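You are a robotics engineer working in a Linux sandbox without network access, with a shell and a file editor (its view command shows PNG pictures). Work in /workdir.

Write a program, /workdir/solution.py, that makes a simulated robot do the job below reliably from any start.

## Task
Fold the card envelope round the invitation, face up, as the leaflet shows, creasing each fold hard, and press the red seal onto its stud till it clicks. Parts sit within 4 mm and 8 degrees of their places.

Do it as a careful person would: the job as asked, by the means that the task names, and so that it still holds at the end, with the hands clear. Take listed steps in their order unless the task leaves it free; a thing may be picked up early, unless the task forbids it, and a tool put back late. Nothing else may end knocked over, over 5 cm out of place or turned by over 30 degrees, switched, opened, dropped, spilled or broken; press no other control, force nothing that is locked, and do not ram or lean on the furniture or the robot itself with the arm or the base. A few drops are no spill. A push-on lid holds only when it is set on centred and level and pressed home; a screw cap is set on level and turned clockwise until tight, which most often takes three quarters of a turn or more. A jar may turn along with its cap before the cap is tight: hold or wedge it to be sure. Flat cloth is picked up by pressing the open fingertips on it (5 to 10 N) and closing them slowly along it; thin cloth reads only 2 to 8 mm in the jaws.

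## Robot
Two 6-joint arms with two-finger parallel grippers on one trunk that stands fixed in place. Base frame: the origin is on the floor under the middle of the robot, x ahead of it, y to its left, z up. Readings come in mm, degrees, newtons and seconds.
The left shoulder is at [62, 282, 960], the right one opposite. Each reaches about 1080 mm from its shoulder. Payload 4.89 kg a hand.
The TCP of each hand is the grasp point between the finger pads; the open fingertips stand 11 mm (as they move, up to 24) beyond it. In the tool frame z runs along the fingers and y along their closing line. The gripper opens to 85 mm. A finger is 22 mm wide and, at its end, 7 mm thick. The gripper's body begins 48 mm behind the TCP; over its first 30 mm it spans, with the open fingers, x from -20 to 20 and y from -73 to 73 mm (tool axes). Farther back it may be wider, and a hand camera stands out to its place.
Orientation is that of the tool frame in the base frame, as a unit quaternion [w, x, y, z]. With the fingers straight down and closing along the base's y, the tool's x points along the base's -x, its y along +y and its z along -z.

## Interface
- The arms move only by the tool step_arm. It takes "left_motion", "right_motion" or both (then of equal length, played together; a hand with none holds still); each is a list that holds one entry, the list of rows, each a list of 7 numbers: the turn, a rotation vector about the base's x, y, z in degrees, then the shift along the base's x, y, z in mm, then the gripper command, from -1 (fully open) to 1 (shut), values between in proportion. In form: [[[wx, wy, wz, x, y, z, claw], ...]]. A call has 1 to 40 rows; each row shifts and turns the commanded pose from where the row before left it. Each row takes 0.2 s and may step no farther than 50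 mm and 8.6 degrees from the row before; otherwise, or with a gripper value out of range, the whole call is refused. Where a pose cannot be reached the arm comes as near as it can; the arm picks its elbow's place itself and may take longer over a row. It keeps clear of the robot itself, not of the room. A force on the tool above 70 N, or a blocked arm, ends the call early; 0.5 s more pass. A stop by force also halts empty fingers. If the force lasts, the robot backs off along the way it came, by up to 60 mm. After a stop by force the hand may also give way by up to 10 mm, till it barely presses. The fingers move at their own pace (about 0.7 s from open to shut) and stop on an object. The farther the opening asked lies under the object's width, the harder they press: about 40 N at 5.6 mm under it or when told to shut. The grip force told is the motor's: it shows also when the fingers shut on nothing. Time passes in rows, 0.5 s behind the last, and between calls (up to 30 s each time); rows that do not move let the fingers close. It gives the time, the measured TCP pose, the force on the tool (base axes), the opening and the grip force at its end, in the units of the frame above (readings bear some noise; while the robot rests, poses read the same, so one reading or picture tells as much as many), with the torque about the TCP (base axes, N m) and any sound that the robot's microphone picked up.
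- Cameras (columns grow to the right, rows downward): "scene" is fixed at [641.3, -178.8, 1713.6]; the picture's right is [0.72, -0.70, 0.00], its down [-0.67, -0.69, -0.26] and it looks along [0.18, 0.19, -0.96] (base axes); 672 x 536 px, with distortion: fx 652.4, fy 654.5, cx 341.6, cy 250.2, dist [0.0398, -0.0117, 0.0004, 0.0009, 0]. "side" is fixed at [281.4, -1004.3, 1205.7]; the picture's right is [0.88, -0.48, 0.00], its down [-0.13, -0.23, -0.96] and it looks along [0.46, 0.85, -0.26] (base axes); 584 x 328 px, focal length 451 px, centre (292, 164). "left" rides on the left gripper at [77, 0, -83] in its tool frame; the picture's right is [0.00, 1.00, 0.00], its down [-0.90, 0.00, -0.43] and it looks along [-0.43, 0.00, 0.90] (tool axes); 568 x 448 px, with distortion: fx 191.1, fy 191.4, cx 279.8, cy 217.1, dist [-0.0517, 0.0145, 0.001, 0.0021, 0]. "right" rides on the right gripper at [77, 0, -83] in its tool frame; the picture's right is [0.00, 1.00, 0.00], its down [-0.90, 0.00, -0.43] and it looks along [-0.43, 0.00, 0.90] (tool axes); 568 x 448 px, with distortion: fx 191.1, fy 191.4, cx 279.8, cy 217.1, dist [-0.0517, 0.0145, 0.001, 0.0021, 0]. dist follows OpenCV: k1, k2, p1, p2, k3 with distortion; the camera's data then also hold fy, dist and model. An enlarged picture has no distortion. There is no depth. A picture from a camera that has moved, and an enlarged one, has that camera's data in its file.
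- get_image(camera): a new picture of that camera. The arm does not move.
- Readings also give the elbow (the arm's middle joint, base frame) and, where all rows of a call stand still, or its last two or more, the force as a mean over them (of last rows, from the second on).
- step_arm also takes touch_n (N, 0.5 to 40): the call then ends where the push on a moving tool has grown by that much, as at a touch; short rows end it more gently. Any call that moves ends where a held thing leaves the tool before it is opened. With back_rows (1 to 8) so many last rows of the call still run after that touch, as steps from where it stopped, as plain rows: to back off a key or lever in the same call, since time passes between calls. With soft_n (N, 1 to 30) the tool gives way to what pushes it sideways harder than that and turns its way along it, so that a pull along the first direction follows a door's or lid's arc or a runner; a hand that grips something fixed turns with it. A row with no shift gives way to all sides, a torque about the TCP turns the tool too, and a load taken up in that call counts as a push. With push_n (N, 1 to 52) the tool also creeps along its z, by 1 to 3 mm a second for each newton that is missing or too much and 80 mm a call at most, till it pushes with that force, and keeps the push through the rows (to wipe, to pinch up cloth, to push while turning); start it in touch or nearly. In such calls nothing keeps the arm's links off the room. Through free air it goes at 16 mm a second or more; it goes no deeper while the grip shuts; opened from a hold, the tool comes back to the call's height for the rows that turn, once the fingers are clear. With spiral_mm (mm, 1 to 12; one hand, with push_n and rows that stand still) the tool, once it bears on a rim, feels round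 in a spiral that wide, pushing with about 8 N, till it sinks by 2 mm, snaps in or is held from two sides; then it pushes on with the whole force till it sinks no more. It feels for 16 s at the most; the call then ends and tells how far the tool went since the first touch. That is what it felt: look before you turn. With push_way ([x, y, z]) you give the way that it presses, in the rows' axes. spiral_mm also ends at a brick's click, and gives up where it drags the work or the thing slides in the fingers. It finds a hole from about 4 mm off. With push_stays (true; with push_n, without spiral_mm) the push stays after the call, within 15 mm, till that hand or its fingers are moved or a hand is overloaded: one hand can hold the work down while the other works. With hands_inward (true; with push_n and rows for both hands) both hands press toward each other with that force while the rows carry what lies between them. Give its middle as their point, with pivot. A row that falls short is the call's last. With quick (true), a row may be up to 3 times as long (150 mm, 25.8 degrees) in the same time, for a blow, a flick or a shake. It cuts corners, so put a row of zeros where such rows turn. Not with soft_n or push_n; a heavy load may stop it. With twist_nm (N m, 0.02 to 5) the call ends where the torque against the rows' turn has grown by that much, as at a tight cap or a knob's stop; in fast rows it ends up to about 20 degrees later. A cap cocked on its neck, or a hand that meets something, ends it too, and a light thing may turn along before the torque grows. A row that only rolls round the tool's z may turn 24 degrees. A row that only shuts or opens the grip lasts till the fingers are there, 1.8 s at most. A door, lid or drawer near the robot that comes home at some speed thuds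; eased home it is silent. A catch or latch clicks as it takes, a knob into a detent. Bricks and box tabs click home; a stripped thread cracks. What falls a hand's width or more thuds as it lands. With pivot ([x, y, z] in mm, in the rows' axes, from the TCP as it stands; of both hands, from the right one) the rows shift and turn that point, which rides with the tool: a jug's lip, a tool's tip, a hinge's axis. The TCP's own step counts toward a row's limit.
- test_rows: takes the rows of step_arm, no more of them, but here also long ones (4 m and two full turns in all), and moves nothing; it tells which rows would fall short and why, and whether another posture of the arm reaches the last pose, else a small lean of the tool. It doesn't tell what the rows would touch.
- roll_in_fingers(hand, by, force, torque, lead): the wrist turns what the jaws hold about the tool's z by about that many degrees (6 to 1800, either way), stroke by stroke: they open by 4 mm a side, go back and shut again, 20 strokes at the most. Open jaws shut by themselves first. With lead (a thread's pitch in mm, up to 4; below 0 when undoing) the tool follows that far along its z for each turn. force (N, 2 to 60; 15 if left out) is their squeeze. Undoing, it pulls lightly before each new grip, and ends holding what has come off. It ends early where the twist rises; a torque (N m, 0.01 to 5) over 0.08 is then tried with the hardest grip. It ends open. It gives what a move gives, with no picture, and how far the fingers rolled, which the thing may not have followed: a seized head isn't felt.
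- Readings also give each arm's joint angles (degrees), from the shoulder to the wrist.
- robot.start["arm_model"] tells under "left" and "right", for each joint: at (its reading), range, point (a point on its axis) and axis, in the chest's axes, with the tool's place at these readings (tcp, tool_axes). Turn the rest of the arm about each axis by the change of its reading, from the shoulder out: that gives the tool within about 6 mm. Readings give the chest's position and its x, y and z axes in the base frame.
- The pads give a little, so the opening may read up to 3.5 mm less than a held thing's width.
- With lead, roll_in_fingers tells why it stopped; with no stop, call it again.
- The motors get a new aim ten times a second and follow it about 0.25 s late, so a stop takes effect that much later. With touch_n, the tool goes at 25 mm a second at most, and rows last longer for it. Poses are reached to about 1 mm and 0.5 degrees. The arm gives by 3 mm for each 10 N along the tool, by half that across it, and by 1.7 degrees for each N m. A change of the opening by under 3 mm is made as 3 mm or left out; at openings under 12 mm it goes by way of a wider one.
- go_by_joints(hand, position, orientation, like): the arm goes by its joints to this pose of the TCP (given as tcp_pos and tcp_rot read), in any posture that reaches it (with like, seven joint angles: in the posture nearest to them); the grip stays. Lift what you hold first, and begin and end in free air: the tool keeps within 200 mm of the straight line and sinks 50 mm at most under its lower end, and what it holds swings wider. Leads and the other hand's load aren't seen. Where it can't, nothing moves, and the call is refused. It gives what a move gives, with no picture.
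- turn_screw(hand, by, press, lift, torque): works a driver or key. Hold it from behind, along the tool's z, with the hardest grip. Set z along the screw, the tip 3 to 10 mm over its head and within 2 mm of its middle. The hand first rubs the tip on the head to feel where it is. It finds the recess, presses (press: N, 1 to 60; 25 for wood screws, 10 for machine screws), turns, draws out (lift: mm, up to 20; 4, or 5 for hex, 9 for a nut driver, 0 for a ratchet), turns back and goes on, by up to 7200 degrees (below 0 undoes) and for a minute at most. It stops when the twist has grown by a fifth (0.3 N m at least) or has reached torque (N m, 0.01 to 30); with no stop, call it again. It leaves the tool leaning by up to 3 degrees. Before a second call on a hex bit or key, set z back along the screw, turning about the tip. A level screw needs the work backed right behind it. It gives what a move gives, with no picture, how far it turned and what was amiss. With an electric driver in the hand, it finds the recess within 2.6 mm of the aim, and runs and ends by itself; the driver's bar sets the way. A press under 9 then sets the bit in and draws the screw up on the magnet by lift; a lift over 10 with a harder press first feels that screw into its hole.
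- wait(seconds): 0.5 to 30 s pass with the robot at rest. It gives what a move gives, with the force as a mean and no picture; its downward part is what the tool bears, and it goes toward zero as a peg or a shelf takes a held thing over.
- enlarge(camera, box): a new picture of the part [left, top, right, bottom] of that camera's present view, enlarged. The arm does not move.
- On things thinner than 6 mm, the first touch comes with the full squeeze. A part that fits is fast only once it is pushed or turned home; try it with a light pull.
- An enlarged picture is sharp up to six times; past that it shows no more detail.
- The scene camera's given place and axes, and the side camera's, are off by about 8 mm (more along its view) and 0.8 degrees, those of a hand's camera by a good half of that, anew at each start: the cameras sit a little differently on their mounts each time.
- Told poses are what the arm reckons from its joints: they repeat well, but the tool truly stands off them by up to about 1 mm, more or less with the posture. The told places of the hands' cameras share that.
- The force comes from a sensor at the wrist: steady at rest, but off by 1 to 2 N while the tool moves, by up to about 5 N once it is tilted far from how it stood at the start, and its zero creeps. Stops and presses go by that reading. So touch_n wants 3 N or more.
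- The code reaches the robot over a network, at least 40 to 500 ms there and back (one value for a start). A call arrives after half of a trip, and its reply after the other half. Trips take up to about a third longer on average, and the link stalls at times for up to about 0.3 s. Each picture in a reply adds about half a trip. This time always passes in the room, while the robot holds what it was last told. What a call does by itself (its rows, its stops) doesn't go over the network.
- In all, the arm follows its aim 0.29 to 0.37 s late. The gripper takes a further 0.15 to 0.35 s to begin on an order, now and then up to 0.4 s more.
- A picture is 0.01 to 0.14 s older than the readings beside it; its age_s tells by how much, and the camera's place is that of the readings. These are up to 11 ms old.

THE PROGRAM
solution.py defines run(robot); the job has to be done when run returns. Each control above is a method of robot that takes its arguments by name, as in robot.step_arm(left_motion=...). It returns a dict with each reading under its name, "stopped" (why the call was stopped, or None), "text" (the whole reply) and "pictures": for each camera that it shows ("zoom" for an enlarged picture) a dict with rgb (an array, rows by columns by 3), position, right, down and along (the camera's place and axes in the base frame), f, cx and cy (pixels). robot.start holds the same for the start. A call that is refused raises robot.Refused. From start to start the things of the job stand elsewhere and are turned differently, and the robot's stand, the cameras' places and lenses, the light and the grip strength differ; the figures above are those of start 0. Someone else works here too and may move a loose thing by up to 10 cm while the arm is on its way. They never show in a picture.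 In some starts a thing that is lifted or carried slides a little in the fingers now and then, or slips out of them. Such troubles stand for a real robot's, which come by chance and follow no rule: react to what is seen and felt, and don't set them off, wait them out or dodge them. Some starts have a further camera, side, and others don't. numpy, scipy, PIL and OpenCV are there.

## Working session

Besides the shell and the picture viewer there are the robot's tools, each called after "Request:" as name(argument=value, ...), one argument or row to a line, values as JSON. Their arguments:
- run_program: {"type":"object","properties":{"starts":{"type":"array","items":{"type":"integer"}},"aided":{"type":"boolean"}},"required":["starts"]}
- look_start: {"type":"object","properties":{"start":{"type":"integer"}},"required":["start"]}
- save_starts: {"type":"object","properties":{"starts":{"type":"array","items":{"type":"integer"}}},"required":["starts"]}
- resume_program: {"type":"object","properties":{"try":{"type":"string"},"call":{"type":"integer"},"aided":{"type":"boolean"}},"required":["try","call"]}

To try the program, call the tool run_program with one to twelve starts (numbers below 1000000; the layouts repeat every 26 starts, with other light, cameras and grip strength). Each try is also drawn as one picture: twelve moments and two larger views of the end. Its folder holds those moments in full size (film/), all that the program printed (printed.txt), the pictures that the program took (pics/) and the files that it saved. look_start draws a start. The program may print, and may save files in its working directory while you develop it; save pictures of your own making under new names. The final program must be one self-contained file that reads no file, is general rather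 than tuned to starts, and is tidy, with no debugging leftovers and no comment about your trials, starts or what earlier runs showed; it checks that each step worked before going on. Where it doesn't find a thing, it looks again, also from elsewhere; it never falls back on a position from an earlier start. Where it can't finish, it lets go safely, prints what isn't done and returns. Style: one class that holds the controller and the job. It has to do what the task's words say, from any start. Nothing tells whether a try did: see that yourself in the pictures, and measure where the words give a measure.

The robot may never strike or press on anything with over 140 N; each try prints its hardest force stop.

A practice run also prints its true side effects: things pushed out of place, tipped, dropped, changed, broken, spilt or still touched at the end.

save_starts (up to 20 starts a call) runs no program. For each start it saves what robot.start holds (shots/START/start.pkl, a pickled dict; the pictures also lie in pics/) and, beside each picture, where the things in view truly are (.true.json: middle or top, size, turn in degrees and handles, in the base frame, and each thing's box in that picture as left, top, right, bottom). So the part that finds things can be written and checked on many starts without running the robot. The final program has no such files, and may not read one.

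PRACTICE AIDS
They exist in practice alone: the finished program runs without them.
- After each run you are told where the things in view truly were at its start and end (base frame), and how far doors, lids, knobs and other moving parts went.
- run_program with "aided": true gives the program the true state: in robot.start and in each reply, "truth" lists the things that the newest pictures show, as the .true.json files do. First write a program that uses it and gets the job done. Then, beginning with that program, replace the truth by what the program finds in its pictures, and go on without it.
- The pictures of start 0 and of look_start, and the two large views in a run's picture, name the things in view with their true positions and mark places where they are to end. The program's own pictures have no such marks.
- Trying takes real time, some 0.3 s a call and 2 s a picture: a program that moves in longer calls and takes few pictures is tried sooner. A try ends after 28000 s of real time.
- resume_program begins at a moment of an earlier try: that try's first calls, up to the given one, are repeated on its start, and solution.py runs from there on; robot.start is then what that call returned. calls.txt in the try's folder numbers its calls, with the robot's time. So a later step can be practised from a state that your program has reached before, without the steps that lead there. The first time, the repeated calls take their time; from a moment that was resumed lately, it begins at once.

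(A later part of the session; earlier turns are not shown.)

Request:
run_program(
  starts=[3000,3001,3002,3003,3004,3005,3006,3007,3008,3009,3010,3011],
)

```text
start 3000: the program ran to its end; ended at 452 s after 310 calls; force stops 0; side effects: none; picture: runs/042_start3000/film.png
truly, at the start (base frame, mm): card envelope middle [813.0, 20.0, 751.0], turned -90.0 degrees; thick invitation middle [815.0, -225.0, 789.0], turned -90.0 degrees; red seal middle [836.0, 226.0, 753.0], turned 171.0 degrees; card envelope right flap middle [813.0, -63.0, 759.0], turned to 19.9 degrees (shut 180.0, open 0.0); card envelope long flap middle [708.0, 20.0, 761.0], turned to 13.6 degrees (shut 180.0, open 0.0); card envelope left flap middle [813.0, 102.0, 759.0], turned to 19.9 degrees (shut 180.0, open 0.0); envelope board middle [795.0, 20.0, 764.0], turned -90.0 degrees
truly, at the end (base frame, mm): card envelope middle [812.0, 20.0, 751.0], turned -89.0 degrees; thick invitation middle [814.0, 19.0, 752.0], turned -90.0 degrees; red seal middle [817.0, 20.0, 764.0], turned 172.0 degrees; card envelope left flap middle [811.0, 55.0, 754.0], turned to 179.7 degrees (shut 180.0, open 0.0); card envelope long flap middle [792.0, 20.0, 756.0], turned to 180.1 degrees (shut 180.0, open 0.0); card envelope top flap middle [837.0, 20.0, 758.0], turned to 179.7 degrees (shut 180.0, open 0.0); envelope board middle [796.0, 20.0, 764.0], turned -90.0 degrees; card envelope right flap middle [812.0, -14.0, 754.0], turned to 179.7 degrees (shut 180.0, open 0.0); yellow t-shirt middle [979.0, -474.0, 772.0], its own corners (two of the hem, then the upper outer ends) [[974.0, -394.0, 741.0], [983.0, -466.0, 741.0], [881.0, -523.0, 741.0], [1056.0, -419.0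, 741.0]], the middle of its top edge [957.0, -557.0, 745.0], 20% lying open
truly, parts that move: card envelope right flap turns from 180 (shut) to 0 (open) degrees: 19.9 at the start, 19.9 to 180.1 on the way, 179.7 at the end; card envelope long flap turns from 180 (shut) to 0 (open) degrees: 13.6 at the start, 13.6 to 180.1 on the way, 180.1 at the end; card envelope left flap turns from 180 (shut) to 0 (open) degrees: 19.9 at the start, 19.9 to 180.1 on the way, 179.7 at the end; card envelope top flap turns from 180 (shut) to 0 (open) degrees: 14.6 at the start, 14.6 to 180.1 on the way, 179.7 at the end
The envelope is folded and sealed.

start 3001: the program ran to its end; ended at 514 s after 302 calls; force stops 0; side effects: none; picture: runs/042_start3001/film.png
truly, at the start (base frame, mm): card envelope middle [815.0, 35.0, 751.0], turned -90.0 degrees; thick invitation middle [818.0, -210.0, 789.0], turned -90.0 degrees; red seal middle [779.0, 350.0, 753.0], turned 28.0 degrees; card envelope long flap middle [710.0, 35.0, 761.0], turned to 13.6 degrees (shut 180.0, open 0.0)
truly, at the end (base frame, mm): card envelope middle [814.0, 35.0, 751.0], turned -90.0 degrees; thick invitation middle [815.0, 35.0, 752.0], turned -90.0 degrees; red seal middle [819.0, 35.0, 764.0], turned 28.0 degrees; card envelope left flap middle [814.0, 70.0, 754.0], turned to 179.7 degrees (shut 180.0, open 0.0); card envelope long flap middle [794.0, 35.0, 756.0], turned to 180.1 degrees (shut 180.0, open 0.0); card envelope top flap middle [839.0, 35.0, 758.0], turned to 179.7 degrees (shut 180.0, open 0.0); envelope board middle [798.0, 35.0, 764.0], turned -90.0 degrees; card envelope right flap middle [814.0, 1.0, 754.0], turned to 179.7 degrees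 (shut 180.0, open 0.0); yellow t-shirt middle [979.0, -474.0, 772.0], its own corners (two of the hem, then the upper outer ends) [[974.0, -394.0, 741.0], [983.0, -466.0, 741.0], [881.0, -523.0, 741.0], [1056.0, -419.0, 741.0]], the middle of its top edge [957.0, -557.0, 745.0], 20% lying open
truly, parts that move: card envelope long flap turns from 180 (shut) to 0 (open) degrees: 13.6 at the start, 13.6 to 180.1 on the way, 180.1 at the end; card envelope left flap turns from 180 (shut) to 0 (open) degrees: 19.9 at the start, 19.9 to 180.1 on the way, 179.7 at the end; card envelope top flap turns from 180 (shut) to 0 (open) degrees: 14.6 at the start, 14.6 to 180.1 on the way, 179.7 at the end; card envelope right flap turns from 180 (shut) to 0 (open) degrees: 19.9 at the start, 19.8 to 180.1 on the way, 179.7 at the end
The envelope is folded and sealed.

start 3002: the program ran to its end; ended at 477 s after 328 calls; force stops 0; side effects: none; picture: runs/042_start3002/film.png
truly, at the start (base frame, mm): card envelope middle [814.0, 43.0, 751.0], turned -92.0 degrees; thick invitation middle [806.0, -202.0, 789.0], turned -92.0 degrees; red seal middle [833.0, 359.0, 753.0], turned -11.0 degrees; card envelope long flap middle [709.0, 47.0, 761.0], turned to 13.6 degrees (shut 180.0, open 0.0); card envelope right flap middle [811.0, -40.0, 759.0], turned to 19.9 degrees (shut 180.0, open 0.0); card envelope left flap middle [817.0, 125.0, 759.0], turned to 19.9 degrees (shut 180.0, open 0.0); envelope board middle [796.0, 43.0, 764.0], turned -92.0 degrees
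truly, at the end (base frame, mm): card envelope middle [814.0, 43.0, 751.0], turned -92.0 degrees; thick invitation middle [815.0, 42.0, 752.0], turned -92.0 degrees; red seal middle [819.0, 43.0, 764.0], turned -10.0 degrees; card envelope left flap middle [815.0, 77.0, 754.0], turned to 179.7 degrees (shut 180.0, open 0.0); card envelope long flap middle [794.0, 44.0, 756.0], turned to 180.1 degrees (shut 180.0, open 0.0); card envelope top flap middle [839.0, 41.0, 758.0], turned to 179.7 degrees (shut 180.0, open 0.0); envelope board middle [797.0, 43.0, 764.0], turned -92.0 degrees; card envelope right flap middle [812.0, 8.0, 754.0], turned to 179.7 degrees (shut 180.0, open 0.0); envelope leaflet middle [1126.0, 111.0, 873.0], turned -85.0 degrees; yellow t-shirt middle [979.0, -474.0, 772.0], its own corners (two of the hem, then the upper outer ends) [[974.0, -394.0, 741.0], [983.0, -466.0, 741.0], [881.0, -523.0, 741.0], [1056.0, -419.0, 741.0]], the middle of its top edge [957.0, -557.0, 745.0], 20% lying open
truly, parts that move: card envelope long flap turns from 180 (shut) to 0 (open) degrees: 13.6 at the start, 13.6 to 180.1 on the way, 180.1 at the end; card envelope right flap turns from 180 (shut) to 0 (open) degrees: 19.9 at the start, 19.9 to 180.1 on the way, 179.7 at the end; card envelope left flap turns from 180 (shut) to 0 (open) degrees: 19.9 at the start, 5.7 to 180.1 on the way, 179.7 at the end; card envelope top flap turns from 180 (shut) to 0 (open) degrees: 14.6 at the start, 14.6 to 180.1 on the way, 179.7 at the end
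The envelope is folded and sealed.

start 3003: the program ran to its end; ended at 576 s after 308 calls; force stops 0; side effects: none; picture: runs/042_start3003/film.png
truly, at the start (base frame, mm): card envelope middle [813.0, 120.0, 751.0], turned -90.0 degrees; thick invitation middle [815.0, -125.0, 789.0], turned -90.0 degrees; red seal middle [831.0, 385.0, 753.0], turned -21.0 degrees; card envelope right flap middle [813.0, 37.0, 759.0], turned to 19.9 degrees (shut 180.0, open 0.0); card envelope long flap middle [708.0, 120.0, 761.0], turned to 13.6 degrees (shut 180.0, open 0.0); envelope board middle [795.0, 120.0, 764.0], turned -90.0 degrees; yellow t-shirt middle [979.0, -374.0, 772.0], its own corners (two of the hem, then the upper outer ends) [[974.0, -294.0, 741.0], [983.0, -366.0, 741.0], [881.0, -423.0, 741.0], [1056.0, -319.0, 741.0]], the middle of its top edge [957.0, -457.0, 745.0], 20% lying open; card envelope left flap middle [813.0, 202.0, 759.0], turned to 19.9 degrees (shut 180.0, open 0.0)
truly, at the end (base frame, mm): card envelope middle [812.0, 119.0, 751.0], turned -91.0 degrees; thick invitation middle [813.0, 119.0, 752.0], turned -92.0 degrees; red seal middle [817.0, 119.0, 764.0], turned -23.0 degrees; card envelope left flap middle [812.0, 153.0, 754.0], turned to 179.7 degrees (shut 180.0, open 0.0); card envelope long flap middle [792.0, 119.0, 756.0], turned to 180.1 degrees (shut 180.0, open 0.0); card envelope top flap middle [837.0, 118.0, 758.0], turned to 179.7 degrees (shut 180.0, open 0.0); envelope board middle [796.0, 120.0, 764.0], turned -90.0 degrees; card envelope right flap middle [811.0, 84.0, 754.0], turned to 179.7 degrees (shut 180.0, open 0.0); yellow t-shirt middle [979.0, -374.0, 772.0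], its own corners (two of the hem, then the upper outer ends) [[974.0, -294.0, 741.0], [983.0, -366.0, 741.0], [881.0, -423.0, 741.0], [1056.0, -319.0, 741.0]], the middle of its top edge [957.0, -457.0, 745.0], 20% lying open; envelope leaflet middle [1108.0, 195.0, 873.0], turned -94.0 degrees
truly, parts that move: card envelope right flap turns from 180 (shut) to 0 (open) degrees: 19.9 at the start, 19.4 to 180.1 on the way, 179.7 at the end; card envelope long flap turns from 180 (shut) to 0 (open) degrees: 13.6 at the start, 13.6 to 180.1 on the way, 180.1 at the end; card envelope left flap turns from 180 (shut) to 0 (open) degrees: 19.9 at the start, 19.9 to 180.1 on the way, 179.7 at the end; card envelope top flap turns from 180 (shut) to 0 (open) degrees: 14.6 at the start, 14.6 to 180.1 on the way, 179.7 at the end
The envelope is folded and sealed.

start 3004: the program ran to its end; ended at 434 s after 300 calls; force stops 0; side effects: none; picture: runs/042_start3004/film.png
truly, at the start (base frame, mm): card envelope middle [811.0, 56.0, 751.0], turned -88.0 degrees; thick invitation middle [822.0, -189.0, 789.0], turned -88.0 degrees; red seal middle [787.0, 256.0, 753.0], turned 142.0 degrees; card envelope long flap middle [705.0, 52.0, 761.0], turned to 13.6 degrees (shut 180.0, open 0.0); card envelope left flap middle [807.0, 138.0, 759.0], turned to 19.9 degrees (shut 180.0, open 0.0); envelope board middle [793.0, 55.0, 764.0], turned -88.0 degrees; card envelope right flap middle [814.0, -27.0, 759.0], turned to 19.9 degrees (shut 180.0, open 0.0); card envelope top flap middle [911.0, 59.0, 761.0], turned to 14.6 degrees (shut 180.0, open 0.0)
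truly, at the end (base frame, mm): card envelope middle [809.0, 57.0, 751.0], turned -87.0 degrees; thick invitation middle [811.0, 56.0, 752.0], turned -87.0 degrees; red seal middle [814.0, 57.0, 764.0], turned 143.0 degrees; card envelope left flap middle [808.0, 91.0, 754.0], turned to 179.7 degrees (shut 180.0, open 0.0); card envelope long flap middle [789.0, 56.0, 756.0], turned to 180.1 degrees (shut 180.0, open 0.0); card envelope top flap middle [834.0, 57.0, 758.0], turned to 179.7 degrees (shut 180.0, open 0.0); envelope board middle [793.0, 55.0, 764.0], turned -88.0 degrees; card envelope right flap middle [811.0, 22.0, 754.0], turned to 179.7 degrees (shut 180.0, open 0.0); yellow t-shirt middle [979.0, -474.0, 772.0], its own corners (two of the hem, then the upper outer ends) [[974.0, -394.0, 741.0], [983.0, -466.0, 741.0], [881.0, -523.0, 741.0], [1056.0, -419.0, 741.0]], the middle of its top edge [957.0, -557.0, 745.0], 20% lying open; envelope leaflet middle [1135.0, -96.0, 873.0], turned -96.0 degrees
truly, parts that move: card envelope long flap turns from 180 (shut) to 0 (open) degrees: 13.6 at the start, 13.6 to 180.1 on the way, 180.1 at the end; card envelope left flap turns from 180 (shut) to 0 (open) degrees: 19.9 at the start, 19.9 to 180.1 on the way, 179.7 at the end; card envelope right flap turns from 180 (shut) to 0 (open) degrees: 19.9 at the start, 19.4 to 180.1 on the way, 179.7 at the end; card envelope top flap turns from 180 (shut) to 0 (open) degrees: 14.6 at the start, 14.6 to 180.1 on the way, 179.7 at the end
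The envelope is folded and sealed.

start 3005: the program ran to its end; ended at 473 s after 303 calls; force stops 0; side effects: none; picture: runs/042_start3005/film.png
truly, at the start (base frame, mm): card envelope middle [854.0, 66.0, 751.0], turned -90.0 degrees; thick invitation middle [854.0, -179.0, 789.0], turned -90.0 degrees; red seal middle [872.0, 357.0, 753.0], turned 155.0 degrees; card envelope left flap middle [855.0, 149.0, 759.0], turned to 19.9 degrees (shut 180.0, open 0.0); card envelope long flap middle [749.0, 67.0, 761.0], turned to 13.6 degrees (shut 180.0, open 0.0); card envelope right flap middle [853.0, -16.0, 759.0], turned to 19.9 degrees (shut 180.0, open 0.0); envelope board middle [836.0, 66.0, 764.0], turned -90.0 degrees; card envelope top flap middle [955.0, 65.0, 761.0], turned to 14.6 degrees (shut 180.0, open 0.0)
truly, at the end (base frame, mm): card envelope middle [853.0, 66.0, 751.0], turned -90.0 degrees; thick invitation middle [853.0, 67.0, 752.0], turned -91.0 degrees; red seal middle [858.0, 66.0, 764.0], turned 156.0 degrees; card envelope left flap middle [853.0, 101.0, 754.0], turned to 179.7 degrees (shut 180.0, open 0.0); card envelope long flap middle [833.0, 67.0, 756.0], turned to 180.1 degrees (shut 180.0, open 0.0); card envelope top flap middle [878.0, 66.0, 758.0], turned to 179.7 degrees (shut 180.0, open 0.0); envelope board middle [837.0, 66.0, 764.0], turned -90.0 degrees; card envelope right flap middle [853.0, 32.0, 754.0], turned to 179.7 degrees (shut 180.0, open 0.0); yellow t-shirt middle [1029.0, -474.0, 772.0], its own corners (two of the hem, then the upper outer ends) [[1024.0, -394.0, 741.0], [1033.0, -466.0, 741.0], [931.0, -523.0, 741.0], [1106.0, -419.0, 741.0]], the middle of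 its top edge [1007.0, -557.0, 745.0], 20% lying open; envelope leaflet middle [1145.0, -36.0, 873.0], turned -88.0 degrees
truly, parts that move: card envelope left flap turns from 180 (shut) to 0 (open) degrees: 19.9 at the start, 19.9 to 180.1 on the way, 179.7 at the end; card envelope long flap turns from 180 (shut) to 0 (open) degrees: 13.6 at the start, 13.6 to 180.1 on the way, 180.1 at the end; card envelope right flap turns from 180 (shut) to 0 (open) degrees: 19.9 at the start, 19.4 to 180.1 on the way, 179.7 at the end; card envelope top flap turns from 180 (shut) to 0 (open) degrees: 14.6 at the start, 14.6 to 180.1 on the way, 179.7 at the end
The envelope is folded and sealed.

start 3006: the program ran to its end; ended at 549 s after 327 calls; force stops 0; side effects: none; picture: runs/042_start3006/film.png
truly, at the start (base frame, mm): card envelope middle [858.0, 66.0, 751.0], turned -92.0 degrees; thick invitation middle [851.0, -179.0, 789.0], turned -92.0 degrees; red seal middle [863.0, 348.0, 753.0], turned -104.0 degrees
truly, at the end (base frame, mm): card envelope middle [856.0, 65.0, 751.0], turned -92.0 degrees; thick invitation middle [857.0, 65.0, 752.0], turned -92.0 degrees; red seal middle [861.0, 65.0, 764.0], turned -102.0 degrees; card envelope left flap middle [857.0, 100.0, 754.0], turned to 179.7 degrees (shut 180.0, open 0.0); card envelope long flap middle [836.0, 66.0, 756.0], turned to 180.1 degrees (shut 180.0, open 0.0); card envelope top flap middle [881.0, 64.0, 758.0], turned to 179.7 degrees (shut 180.0, open 0.0); envelope board middle [840.0, 67.0, 764.0], turned -92.0 degrees; card envelope right flap middle [855.0, 31.0, 754.0], turned to 179.7 degrees (shut 180.0, open 0.0); yellow t-shirt middle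 [1029.0, -474.0, 772.0], its own corners (two of the hem, then the upper outer ends) [[1024.0, -394.0, 741.0], [1033.0, -466.0, 741.0], [931.0, -523.0, 741.0], [1106.0, -419.0, 741.0]], the middle of its top edge [1007.0, -557.0, 745.0], 20% lying open; envelope leaflet middle [1149.0, -40.0, 873.0], turned -89.0 degrees
truly, parts that move: card envelope left flap turns from 180 (shut) to 0 (open) degrees: 19.9 at the start, 3.5 to 180.1 on the way, 179.7 at the end; card envelope long flap turns from 180 (shut) to 0 (open) degrees: 13.6 at the start, 13.6 to 180.1 on the way, 180.1 at the end; card envelope top flap turns from 180 (shut) to 0 (open) degrees: 14.6 at the start, 14.6 to 180.1 on the way, 179.7 at the end; card envelope right flap turns from 180 (shut) to 0 (open) degrees: 19.9 at the start, 19.3 to 180.1 on the way, 179.7 at the end
The envelope is folded and sealed.

start 3007: the program ran to its end; ended at 470 s after 320 calls; force stops 0; side effects: none; picture: runs/042_start3007/film.png
truly, at the start (base frame, mm): card envelope middle [814.0, 34.0, 751.0], turned -90.0 degrees; thick invitation middle [817.0, -211.0, 789.0], turned -90.0 degrees; red seal middle [781.0, 222.0, 753.0], turned -102.0 degrees; card envelope long flap middle [709.0, 33.0, 761.0], turned to 13.6 degrees (shut 180.0, open 0.0); card envelope right flap middle [815.0, -49.0, 759.0], turned to 19.9 degrees (shut 180.0, open 0.0); card envelope left flap middle [814.0, 116.0, 759.0], turned to 19.9 degrees (shut 180.0, open 0.0); envelope board middle [796.0, 34.0, 764.0], turned -90.0 degrees
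truly, at the end (base frame, mm): card envelope middle [814.0, 32.0, 751.0], turned -89.0 degrees; thick invitation middle [814.0, 32.0, 752.0], turned -89.0 degrees; red seal middle [819.0, 32.0, 764.0], turned -99.0 degrees; card envelope left flap middle [813.0, 67.0, 754.0], turned to 179.7 degrees (shut 180.0, open 0.0); card envelope long flap middle [794.0, 32.0, 756.0], turned to 180.1 degrees (shut 180.0, open 0.0); card envelope top flap middle [839.0, 32.0, 758.0], turned to 179.7 degrees (shut 180.0, open 0.0); envelope board middle [797.0, 34.0, 764.0], turned -90.0 degrees; card envelope right flap middle [814.0, -2.0, 754.0], turned to 179.7 degrees (shut 180.0, open 0.0); yellow t-shirt middle [979.0, -474.0, 772.0], its own corners (two of the hem, then the upper outer ends) [[974.0, -394.0, 741.0], [983.0, -466.0, 741.0], [881.0, -523.0, 741.0], [1056.0, -419.0, 741.0]], the middle of its top edge [957.0, -557.0, 745.0], 20% lying open
truly, parts that move: card envelope long flap turns from 180 (shut) to 0 (open) degrees: 13.6 at the start, 13.6 to 180.1 on the way, 180.1 at the end; card envelope right flap turns from 180 (shut) to 0 (open) degrees: 19.9 at the start, 19.9 to 180.1 on the way, 179.7 at the end; card envelope left flap turns from 180 (shut) to 0 (open) degrees: 19.9 at the start, 19.9 to 180.1 on the way, 179.7 at the end; card envelope top flap turns from 180 (shut) to 0 (open) degrees: 14.6 at the start, 14.6 to 180.1 on the way, 179.7 at the end
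press the seal on: the seal has moved
The envelope is folded and sealed.

start 3008: the program ran to its end; ended at 467 s after 306 calls; force stops 0; side effects: none; picture: runs/042_start3008/film.png
truly, at the start (base frame, mm): card envelope middle [815.0, 19.0, 751.0], turned -91.0 degrees; thick invitation middle [811.0, -226.0, 789.0], turned -91.0 degrees; red seal middle [749.0, 287.0, 753.0], turned -37.0 degrees; card envelope left flap middle [817.0, 102.0, 759.0], turned to 19.9 degrees (shut 180.0, open 0.0); card envelope long flap middle [710.0, 22.0, 761.0], turned to 13.6 degrees (shut 180.0, open 0.0); card envelope right flap middle [813.0, -63.0, 759.0], turned to 19.9 degrees (shut 180.0, open 0.0); envelope board middle [797.0, 20.0, 764.0], turned -91.0 degrees
truly, at the end (base frame, mm): card envelope middle [814.0, 19.0, 751.0], turned -91.0 degrees; thick invitation middle [814.0, 19.0, 752.0], turned -91.0 degrees; red seal middle [819.0, 19.0, 764.0], turned -36.0 degrees; card envelope left flap middle [815.0, 54.0, 754.0], turned to 179.7 degrees (shut 180.0, open 0.0); card envelope long flap middle [794.0, 20.0, 756.0], turned to 180.1 degrees (shut 180.0, open 0.0); card envelope top flap middle [839.0, 18.0, 758.0], turned to 179.7 degrees (shut 180.0, open 0.0); envelope board middle [797.0, 20.0, 764.0], turned -91.0 degrees; card envelope right flap middle [813.0, -15.0, 754.0], turned to 179.7 degrees (shut 180.0, open 0.0); yellow t-shirt middle [979.0, -474.0, 772.0], its own corners (two of the hem, then the upper outer ends) [[974.0, -394.0, 741.0], [983.0, -466.0, 741.0], [881.0, -523.0, 741.0], [1056.0, -419.0, 741.0]], the middle of its top edge [957.0, -557.0, 745.0], 20% lying open
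truly, parts that move: card envelope left flap turns from 180 (shut) to 0 (open) degrees: 19.9 at the start, 19.6 to 180.1 on the way, 179.7 at the end; card envelope long flap turns from 180 (shut) to 0 (open) degrees: 13.6 at the start, 13.6 to 180.1 on the way, 180.1 at the end; card envelope right flap turns from 180 (shut) to 0 (open) degrees: 19.9 at the start, 19.5 to 180.1 on the way, 179.7 at the end; card envelope top flap turns from 180 (shut) to 0 (open) degrees: 14.6 at the start, 14.6 to 180.1 on the way, 179.7 at the end
The envelope is folded and sealed.

start 3009: the program ran to its end; ended at 454 s after 315 calls; force stops 0; side effects: none; picture: runs/042_start3009/film.png
truly, at the start (base frame, mm): card envelope middle [859.0, 87.0, 751.0], turned -89.0 degrees; thick invitation middle [867.0, -158.0, 789.0], turned -89.0 degrees; red seal middle [845.0, 294.0, 753.0], turned -79.0 degrees; card envelope long flap middle [753.0, 84.0, 761.0], turned to 13.6 degrees (shut 180.0, open 0.0)
truly, at the end (base frame, mm): card envelope middle [857.0, 86.0, 751.0], turned -89.0 degrees; thick invitation middle [859.0, 86.0, 752.0], turned -90.0 degrees; red seal middle [862.0, 87.0, 764.0], turned -79.0 degrees; card envelope left flap middle [857.0, 121.0, 754.0], turned to 179.7 degrees (shut 180.0, open 0.0); card envelope long flap middle [837.0, 86.0, 756.0], turned to 180.1 degrees (shut 180.0, open 0.0); card envelope top flap middle [882.0, 87.0, 758.0], turned to 179.7 degrees (shut 180.0, open 0.0); envelope board middle [841.0, 86.0, 764.0], turned -89.0 degrees; card envelope right flap middle [858.0, 52.0, 754.0], turned to 179.7 degrees (shut 180.0, open 0.0); yellow t-shirt middle [1029.0, -424.0, 772.0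], its own corners (two of the hem, then the upper outer ends) [[1024.0, -344.0, 741.0], [1033.0, -416.0, 741.0], [931.0, -473.0, 741.0], [1106.0, -369.0, 741.0]], the middle of its top edge [1007.0, -507.0, 745.0], 20% lying open; envelope leaflet middle [1205.0, 83.0, 873.0], turned -103.0 degrees
truly, parts that move: card envelope long flap turns from 180 (shut) to 0 (open) degrees: 13.6 at the start, 13.6 to 180.1 on the way, 180.1 at the end; card envelope left flap turns from 180 (shut) to 0 (open) degrees: 19.9 at the start, 19.9 to 180.1 on the way, 179.7 at the end; card envelope top flap turns from 180 (shut) to 0 (open) degrees: 14.6 at the start, 14.6 to 180.1 on the way, 179.7 at the end; card envelope right flap turns from 180 (shut) to 0 (open) degrees: 19.9 at the start, 19.5 to 180.1 on the way, 179.7 at the end
The envelope is folded and sealed.

start 3010: the program ran to its end; ended at 434 s after 299 calls; force stops 0; side effects: none; picture: runs/042_start3010/film.png
truly, at the start (base frame, mm): card envelope middle [804.0, 31.0, 751.0], turned -88.0 degrees; thick invitation middle [812.0, -214.0, 789.0], turned -88.0 degrees; red seal middle [770.0, 249.0, 753.0], turned -142.0 degrees; card envelope long flap middle [698.0, 28.0, 761.0], turned to 13.6 degrees (shut 180.0, open 0.0); card envelope left flap middle [801.0, 114.0, 759.0], turned to 19.9 degrees (shut 180.0, open 0.0); envelope board middle [786.0, 31.0, 764.0], turned -88.0 degrees; card envelope right flap middle [806.0, -51.0, 759.0], turned to 19.9 degrees (shut 180.0, open 0.0); card envelope top flap middle [904.0, 33.0, 761.0], turned to 14.6 degrees (shut 180.0, open 0.0)
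truly, at the end (base frame, mm): card envelope middle [803.0, 32.0, 751.0], turned -88.0 degrees; thick invitation middle [803.0, 32.0, 752.0], turned -88.0 degrees; red seal middle [808.0, 32.0, 764.0], turned -141.0 degrees; card envelope left flap middle [802.0, 66.0, 754.0], turned to 179.7 degrees (shut 180.0, open 0.0); card envelope long flap middle [783.0, 31.0, 756.0], turned to 180.1 degrees (shut 180.0, open 0.0); card envelope top flap middle [828.0, 32.0, 758.0], turned to 179.7 degrees (shut 180.0, open 0.0); envelope board middle [786.0, 31.0, 764.0], turned -88.0 degrees; card envelope right flap middle [804.0, -3.0, 754.0], turned to 179.7 degrees (shut 180.0, open 0.0); yellow t-shirt middle [979.0, -474.0, 772.0], its own corners (two of the hem, then the upper outer ends) [[974.0, -394.0, 741.0], [983.0, -466.0, 741.0], [881.0, -523.0, 741.0], [1056.0, -419.0, 741.0]], the middle of its top edge [957.0, -557.0, 745.0], 20% lying open; envelope leaflet middle [1151.0, 52.0, 873.0], turned -109.0 degrees
truly, parts that move: card envelope long flap turns from 180 (shut) to 0 (open) degrees: 13.6 at the start, 13.6 to 180.1 on the way, 180.1 at the end; card envelope left flap turns from 180 (shut) to 0 (open) degrees: 19.9 at the start, 19.9 to 180.1 on the way, 179.7 at the end; card envelope right flap turns from 180 (shut) to 0 (open) degrees: 19.9 at the start, 19.9 to 180.1 on the way, 179.7 at the end; card envelope top flap turns from 180 (shut) to 0 (open) degrees: 14.6 at the start, 14.6 to 180.1 on the way, 179.7 at the end
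The envelope is folded and sealed.

start 3011: the program ran to its end; ended at 581 s after 306 calls; force stops 0; side effects: none; picture: runs/042_start3011/film.png
truly, at the start (base frame, mm): card envelope middle [806.0, 113.0, 751.0], turned -88.0 degrees; thick invitation middle [817.0, -132.0, 789.0], turned -88.0 degrees; red seal middle [724.0, 383.0, 753.0], turned -86.0 degrees; card envelope long flap middle [701.0, 109.0, 761.0], turned to 13.6 degrees (shut 180.0, open 0.0); card envelope right flap middle [809.0, 30.0, 759.0], turned to 19.9 degrees (shut 180.0, open 0.0); card envelope left flap middle [803.0, 195.0, 759.0], turned to 19.9 degrees (shut 180.0, open 0.0); envelope board middle [788.0, 112.0, 764.0], turned -88.0 degrees
truly, at the end (base frame, mm): card envelope middle [804.0, 113.0, 751.0], turned -87.0 degrees; thick invitation middle [804.0, 113.0, 752.0], turned -87.0 degrees; red seal middle [809.0, 113.0, 764.0], turned -83.0 degrees; card envelope left flap middle [802.0, 147.0, 754.0], turned to 179.7 degrees (shut 180.0, open 0.0); card envelope long flap middle [784.0, 112.0, 756.0], turned to 180.1 degrees (shut 180.0, open 0.0); card envelope top flap middle [829.0, 114.0, 758.0], turned to 179.7 degrees (shut 180.0, open 0.0); envelope board middle [789.0, 112.0, 764.0], turned -88.0 degrees; card envelope right flap middle [806.0, 78.0, 754.0], turned to 179.7 degrees (shut 180.0, open 0.0); yellow t-shirt middle [979.0, -424.0, 772.0], its own corners (two of the hem, then the upper outer ends) [[974.0, -344.0, 741.0], [983.0, -416.0, 741.0], [881.0, -473.0, 741.0], [1056.0, -369.0, 741.0]], the middle of its top edge [957.0, -507.0, 745.0], 20% lying open
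truly, parts that move: card envelope long flap turns from 180 (shut) to 0 (open) degrees: 13.6 at the start, 13.6 to 180.1 on the way, 180.1 at the end; card envelope right flap turns from 180 (shut) to 0 (open) degrees: 19.9 at the start, 19.6 to 180.1 on the way, 179.7 at the end; card envelope left flap turns from 180 (shut) to 0 (open) degrees: 19.9 at the start, 19.9 to 180.1 on the way, 179.7 at the end; card envelope top flap turns from 180 (shut) to 0 (open) degrees: 14.6 at the start, 14.6 to 180.1 on the way, 179.7 at the end
The envelope is folded and sealed.
```

View /workdir/runs/042_start3006/film.png

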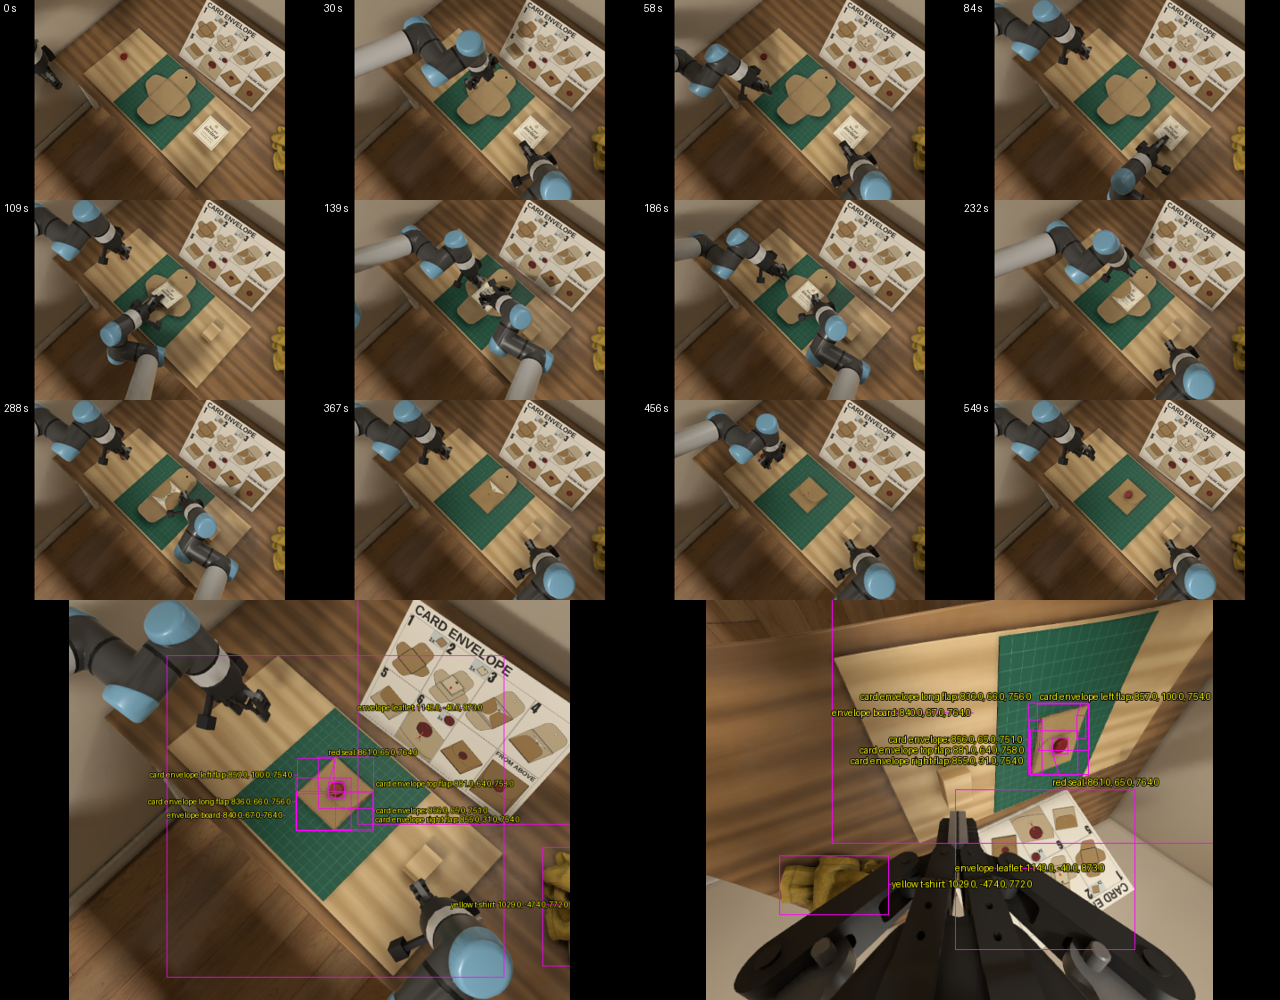

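```bash
cd /workdir && ls view | head -60; ls runs/042_start3006 runs/042_start3006/film; ls runs/042_start3006/pics | head -8
```

```text
a.png
cal0.pk
cal14.pk
cal2.pk
cal24.pk
sc0.png
sc1.png
sc2.png
shape_left.npy
shape_long.npy
shape_right.npy
shape_top.npy
runs/042_start3006:
calls.txt
film
film.png
pics
printed.txt
solution.py

runs/042_start3006/film:
00_0s.png
01_30s.png
02_58s.png
03_84s.png
04_109s.png
05_139s.png
06_186s.png
07_232s.png
08_288s.png
09_367s.png
10_456s.png
11_549s.png
000_left.json
000_left.png
000_right.json
000_right.png
000_scene.json
000_scene.png
000_side.json
000_side.png
```

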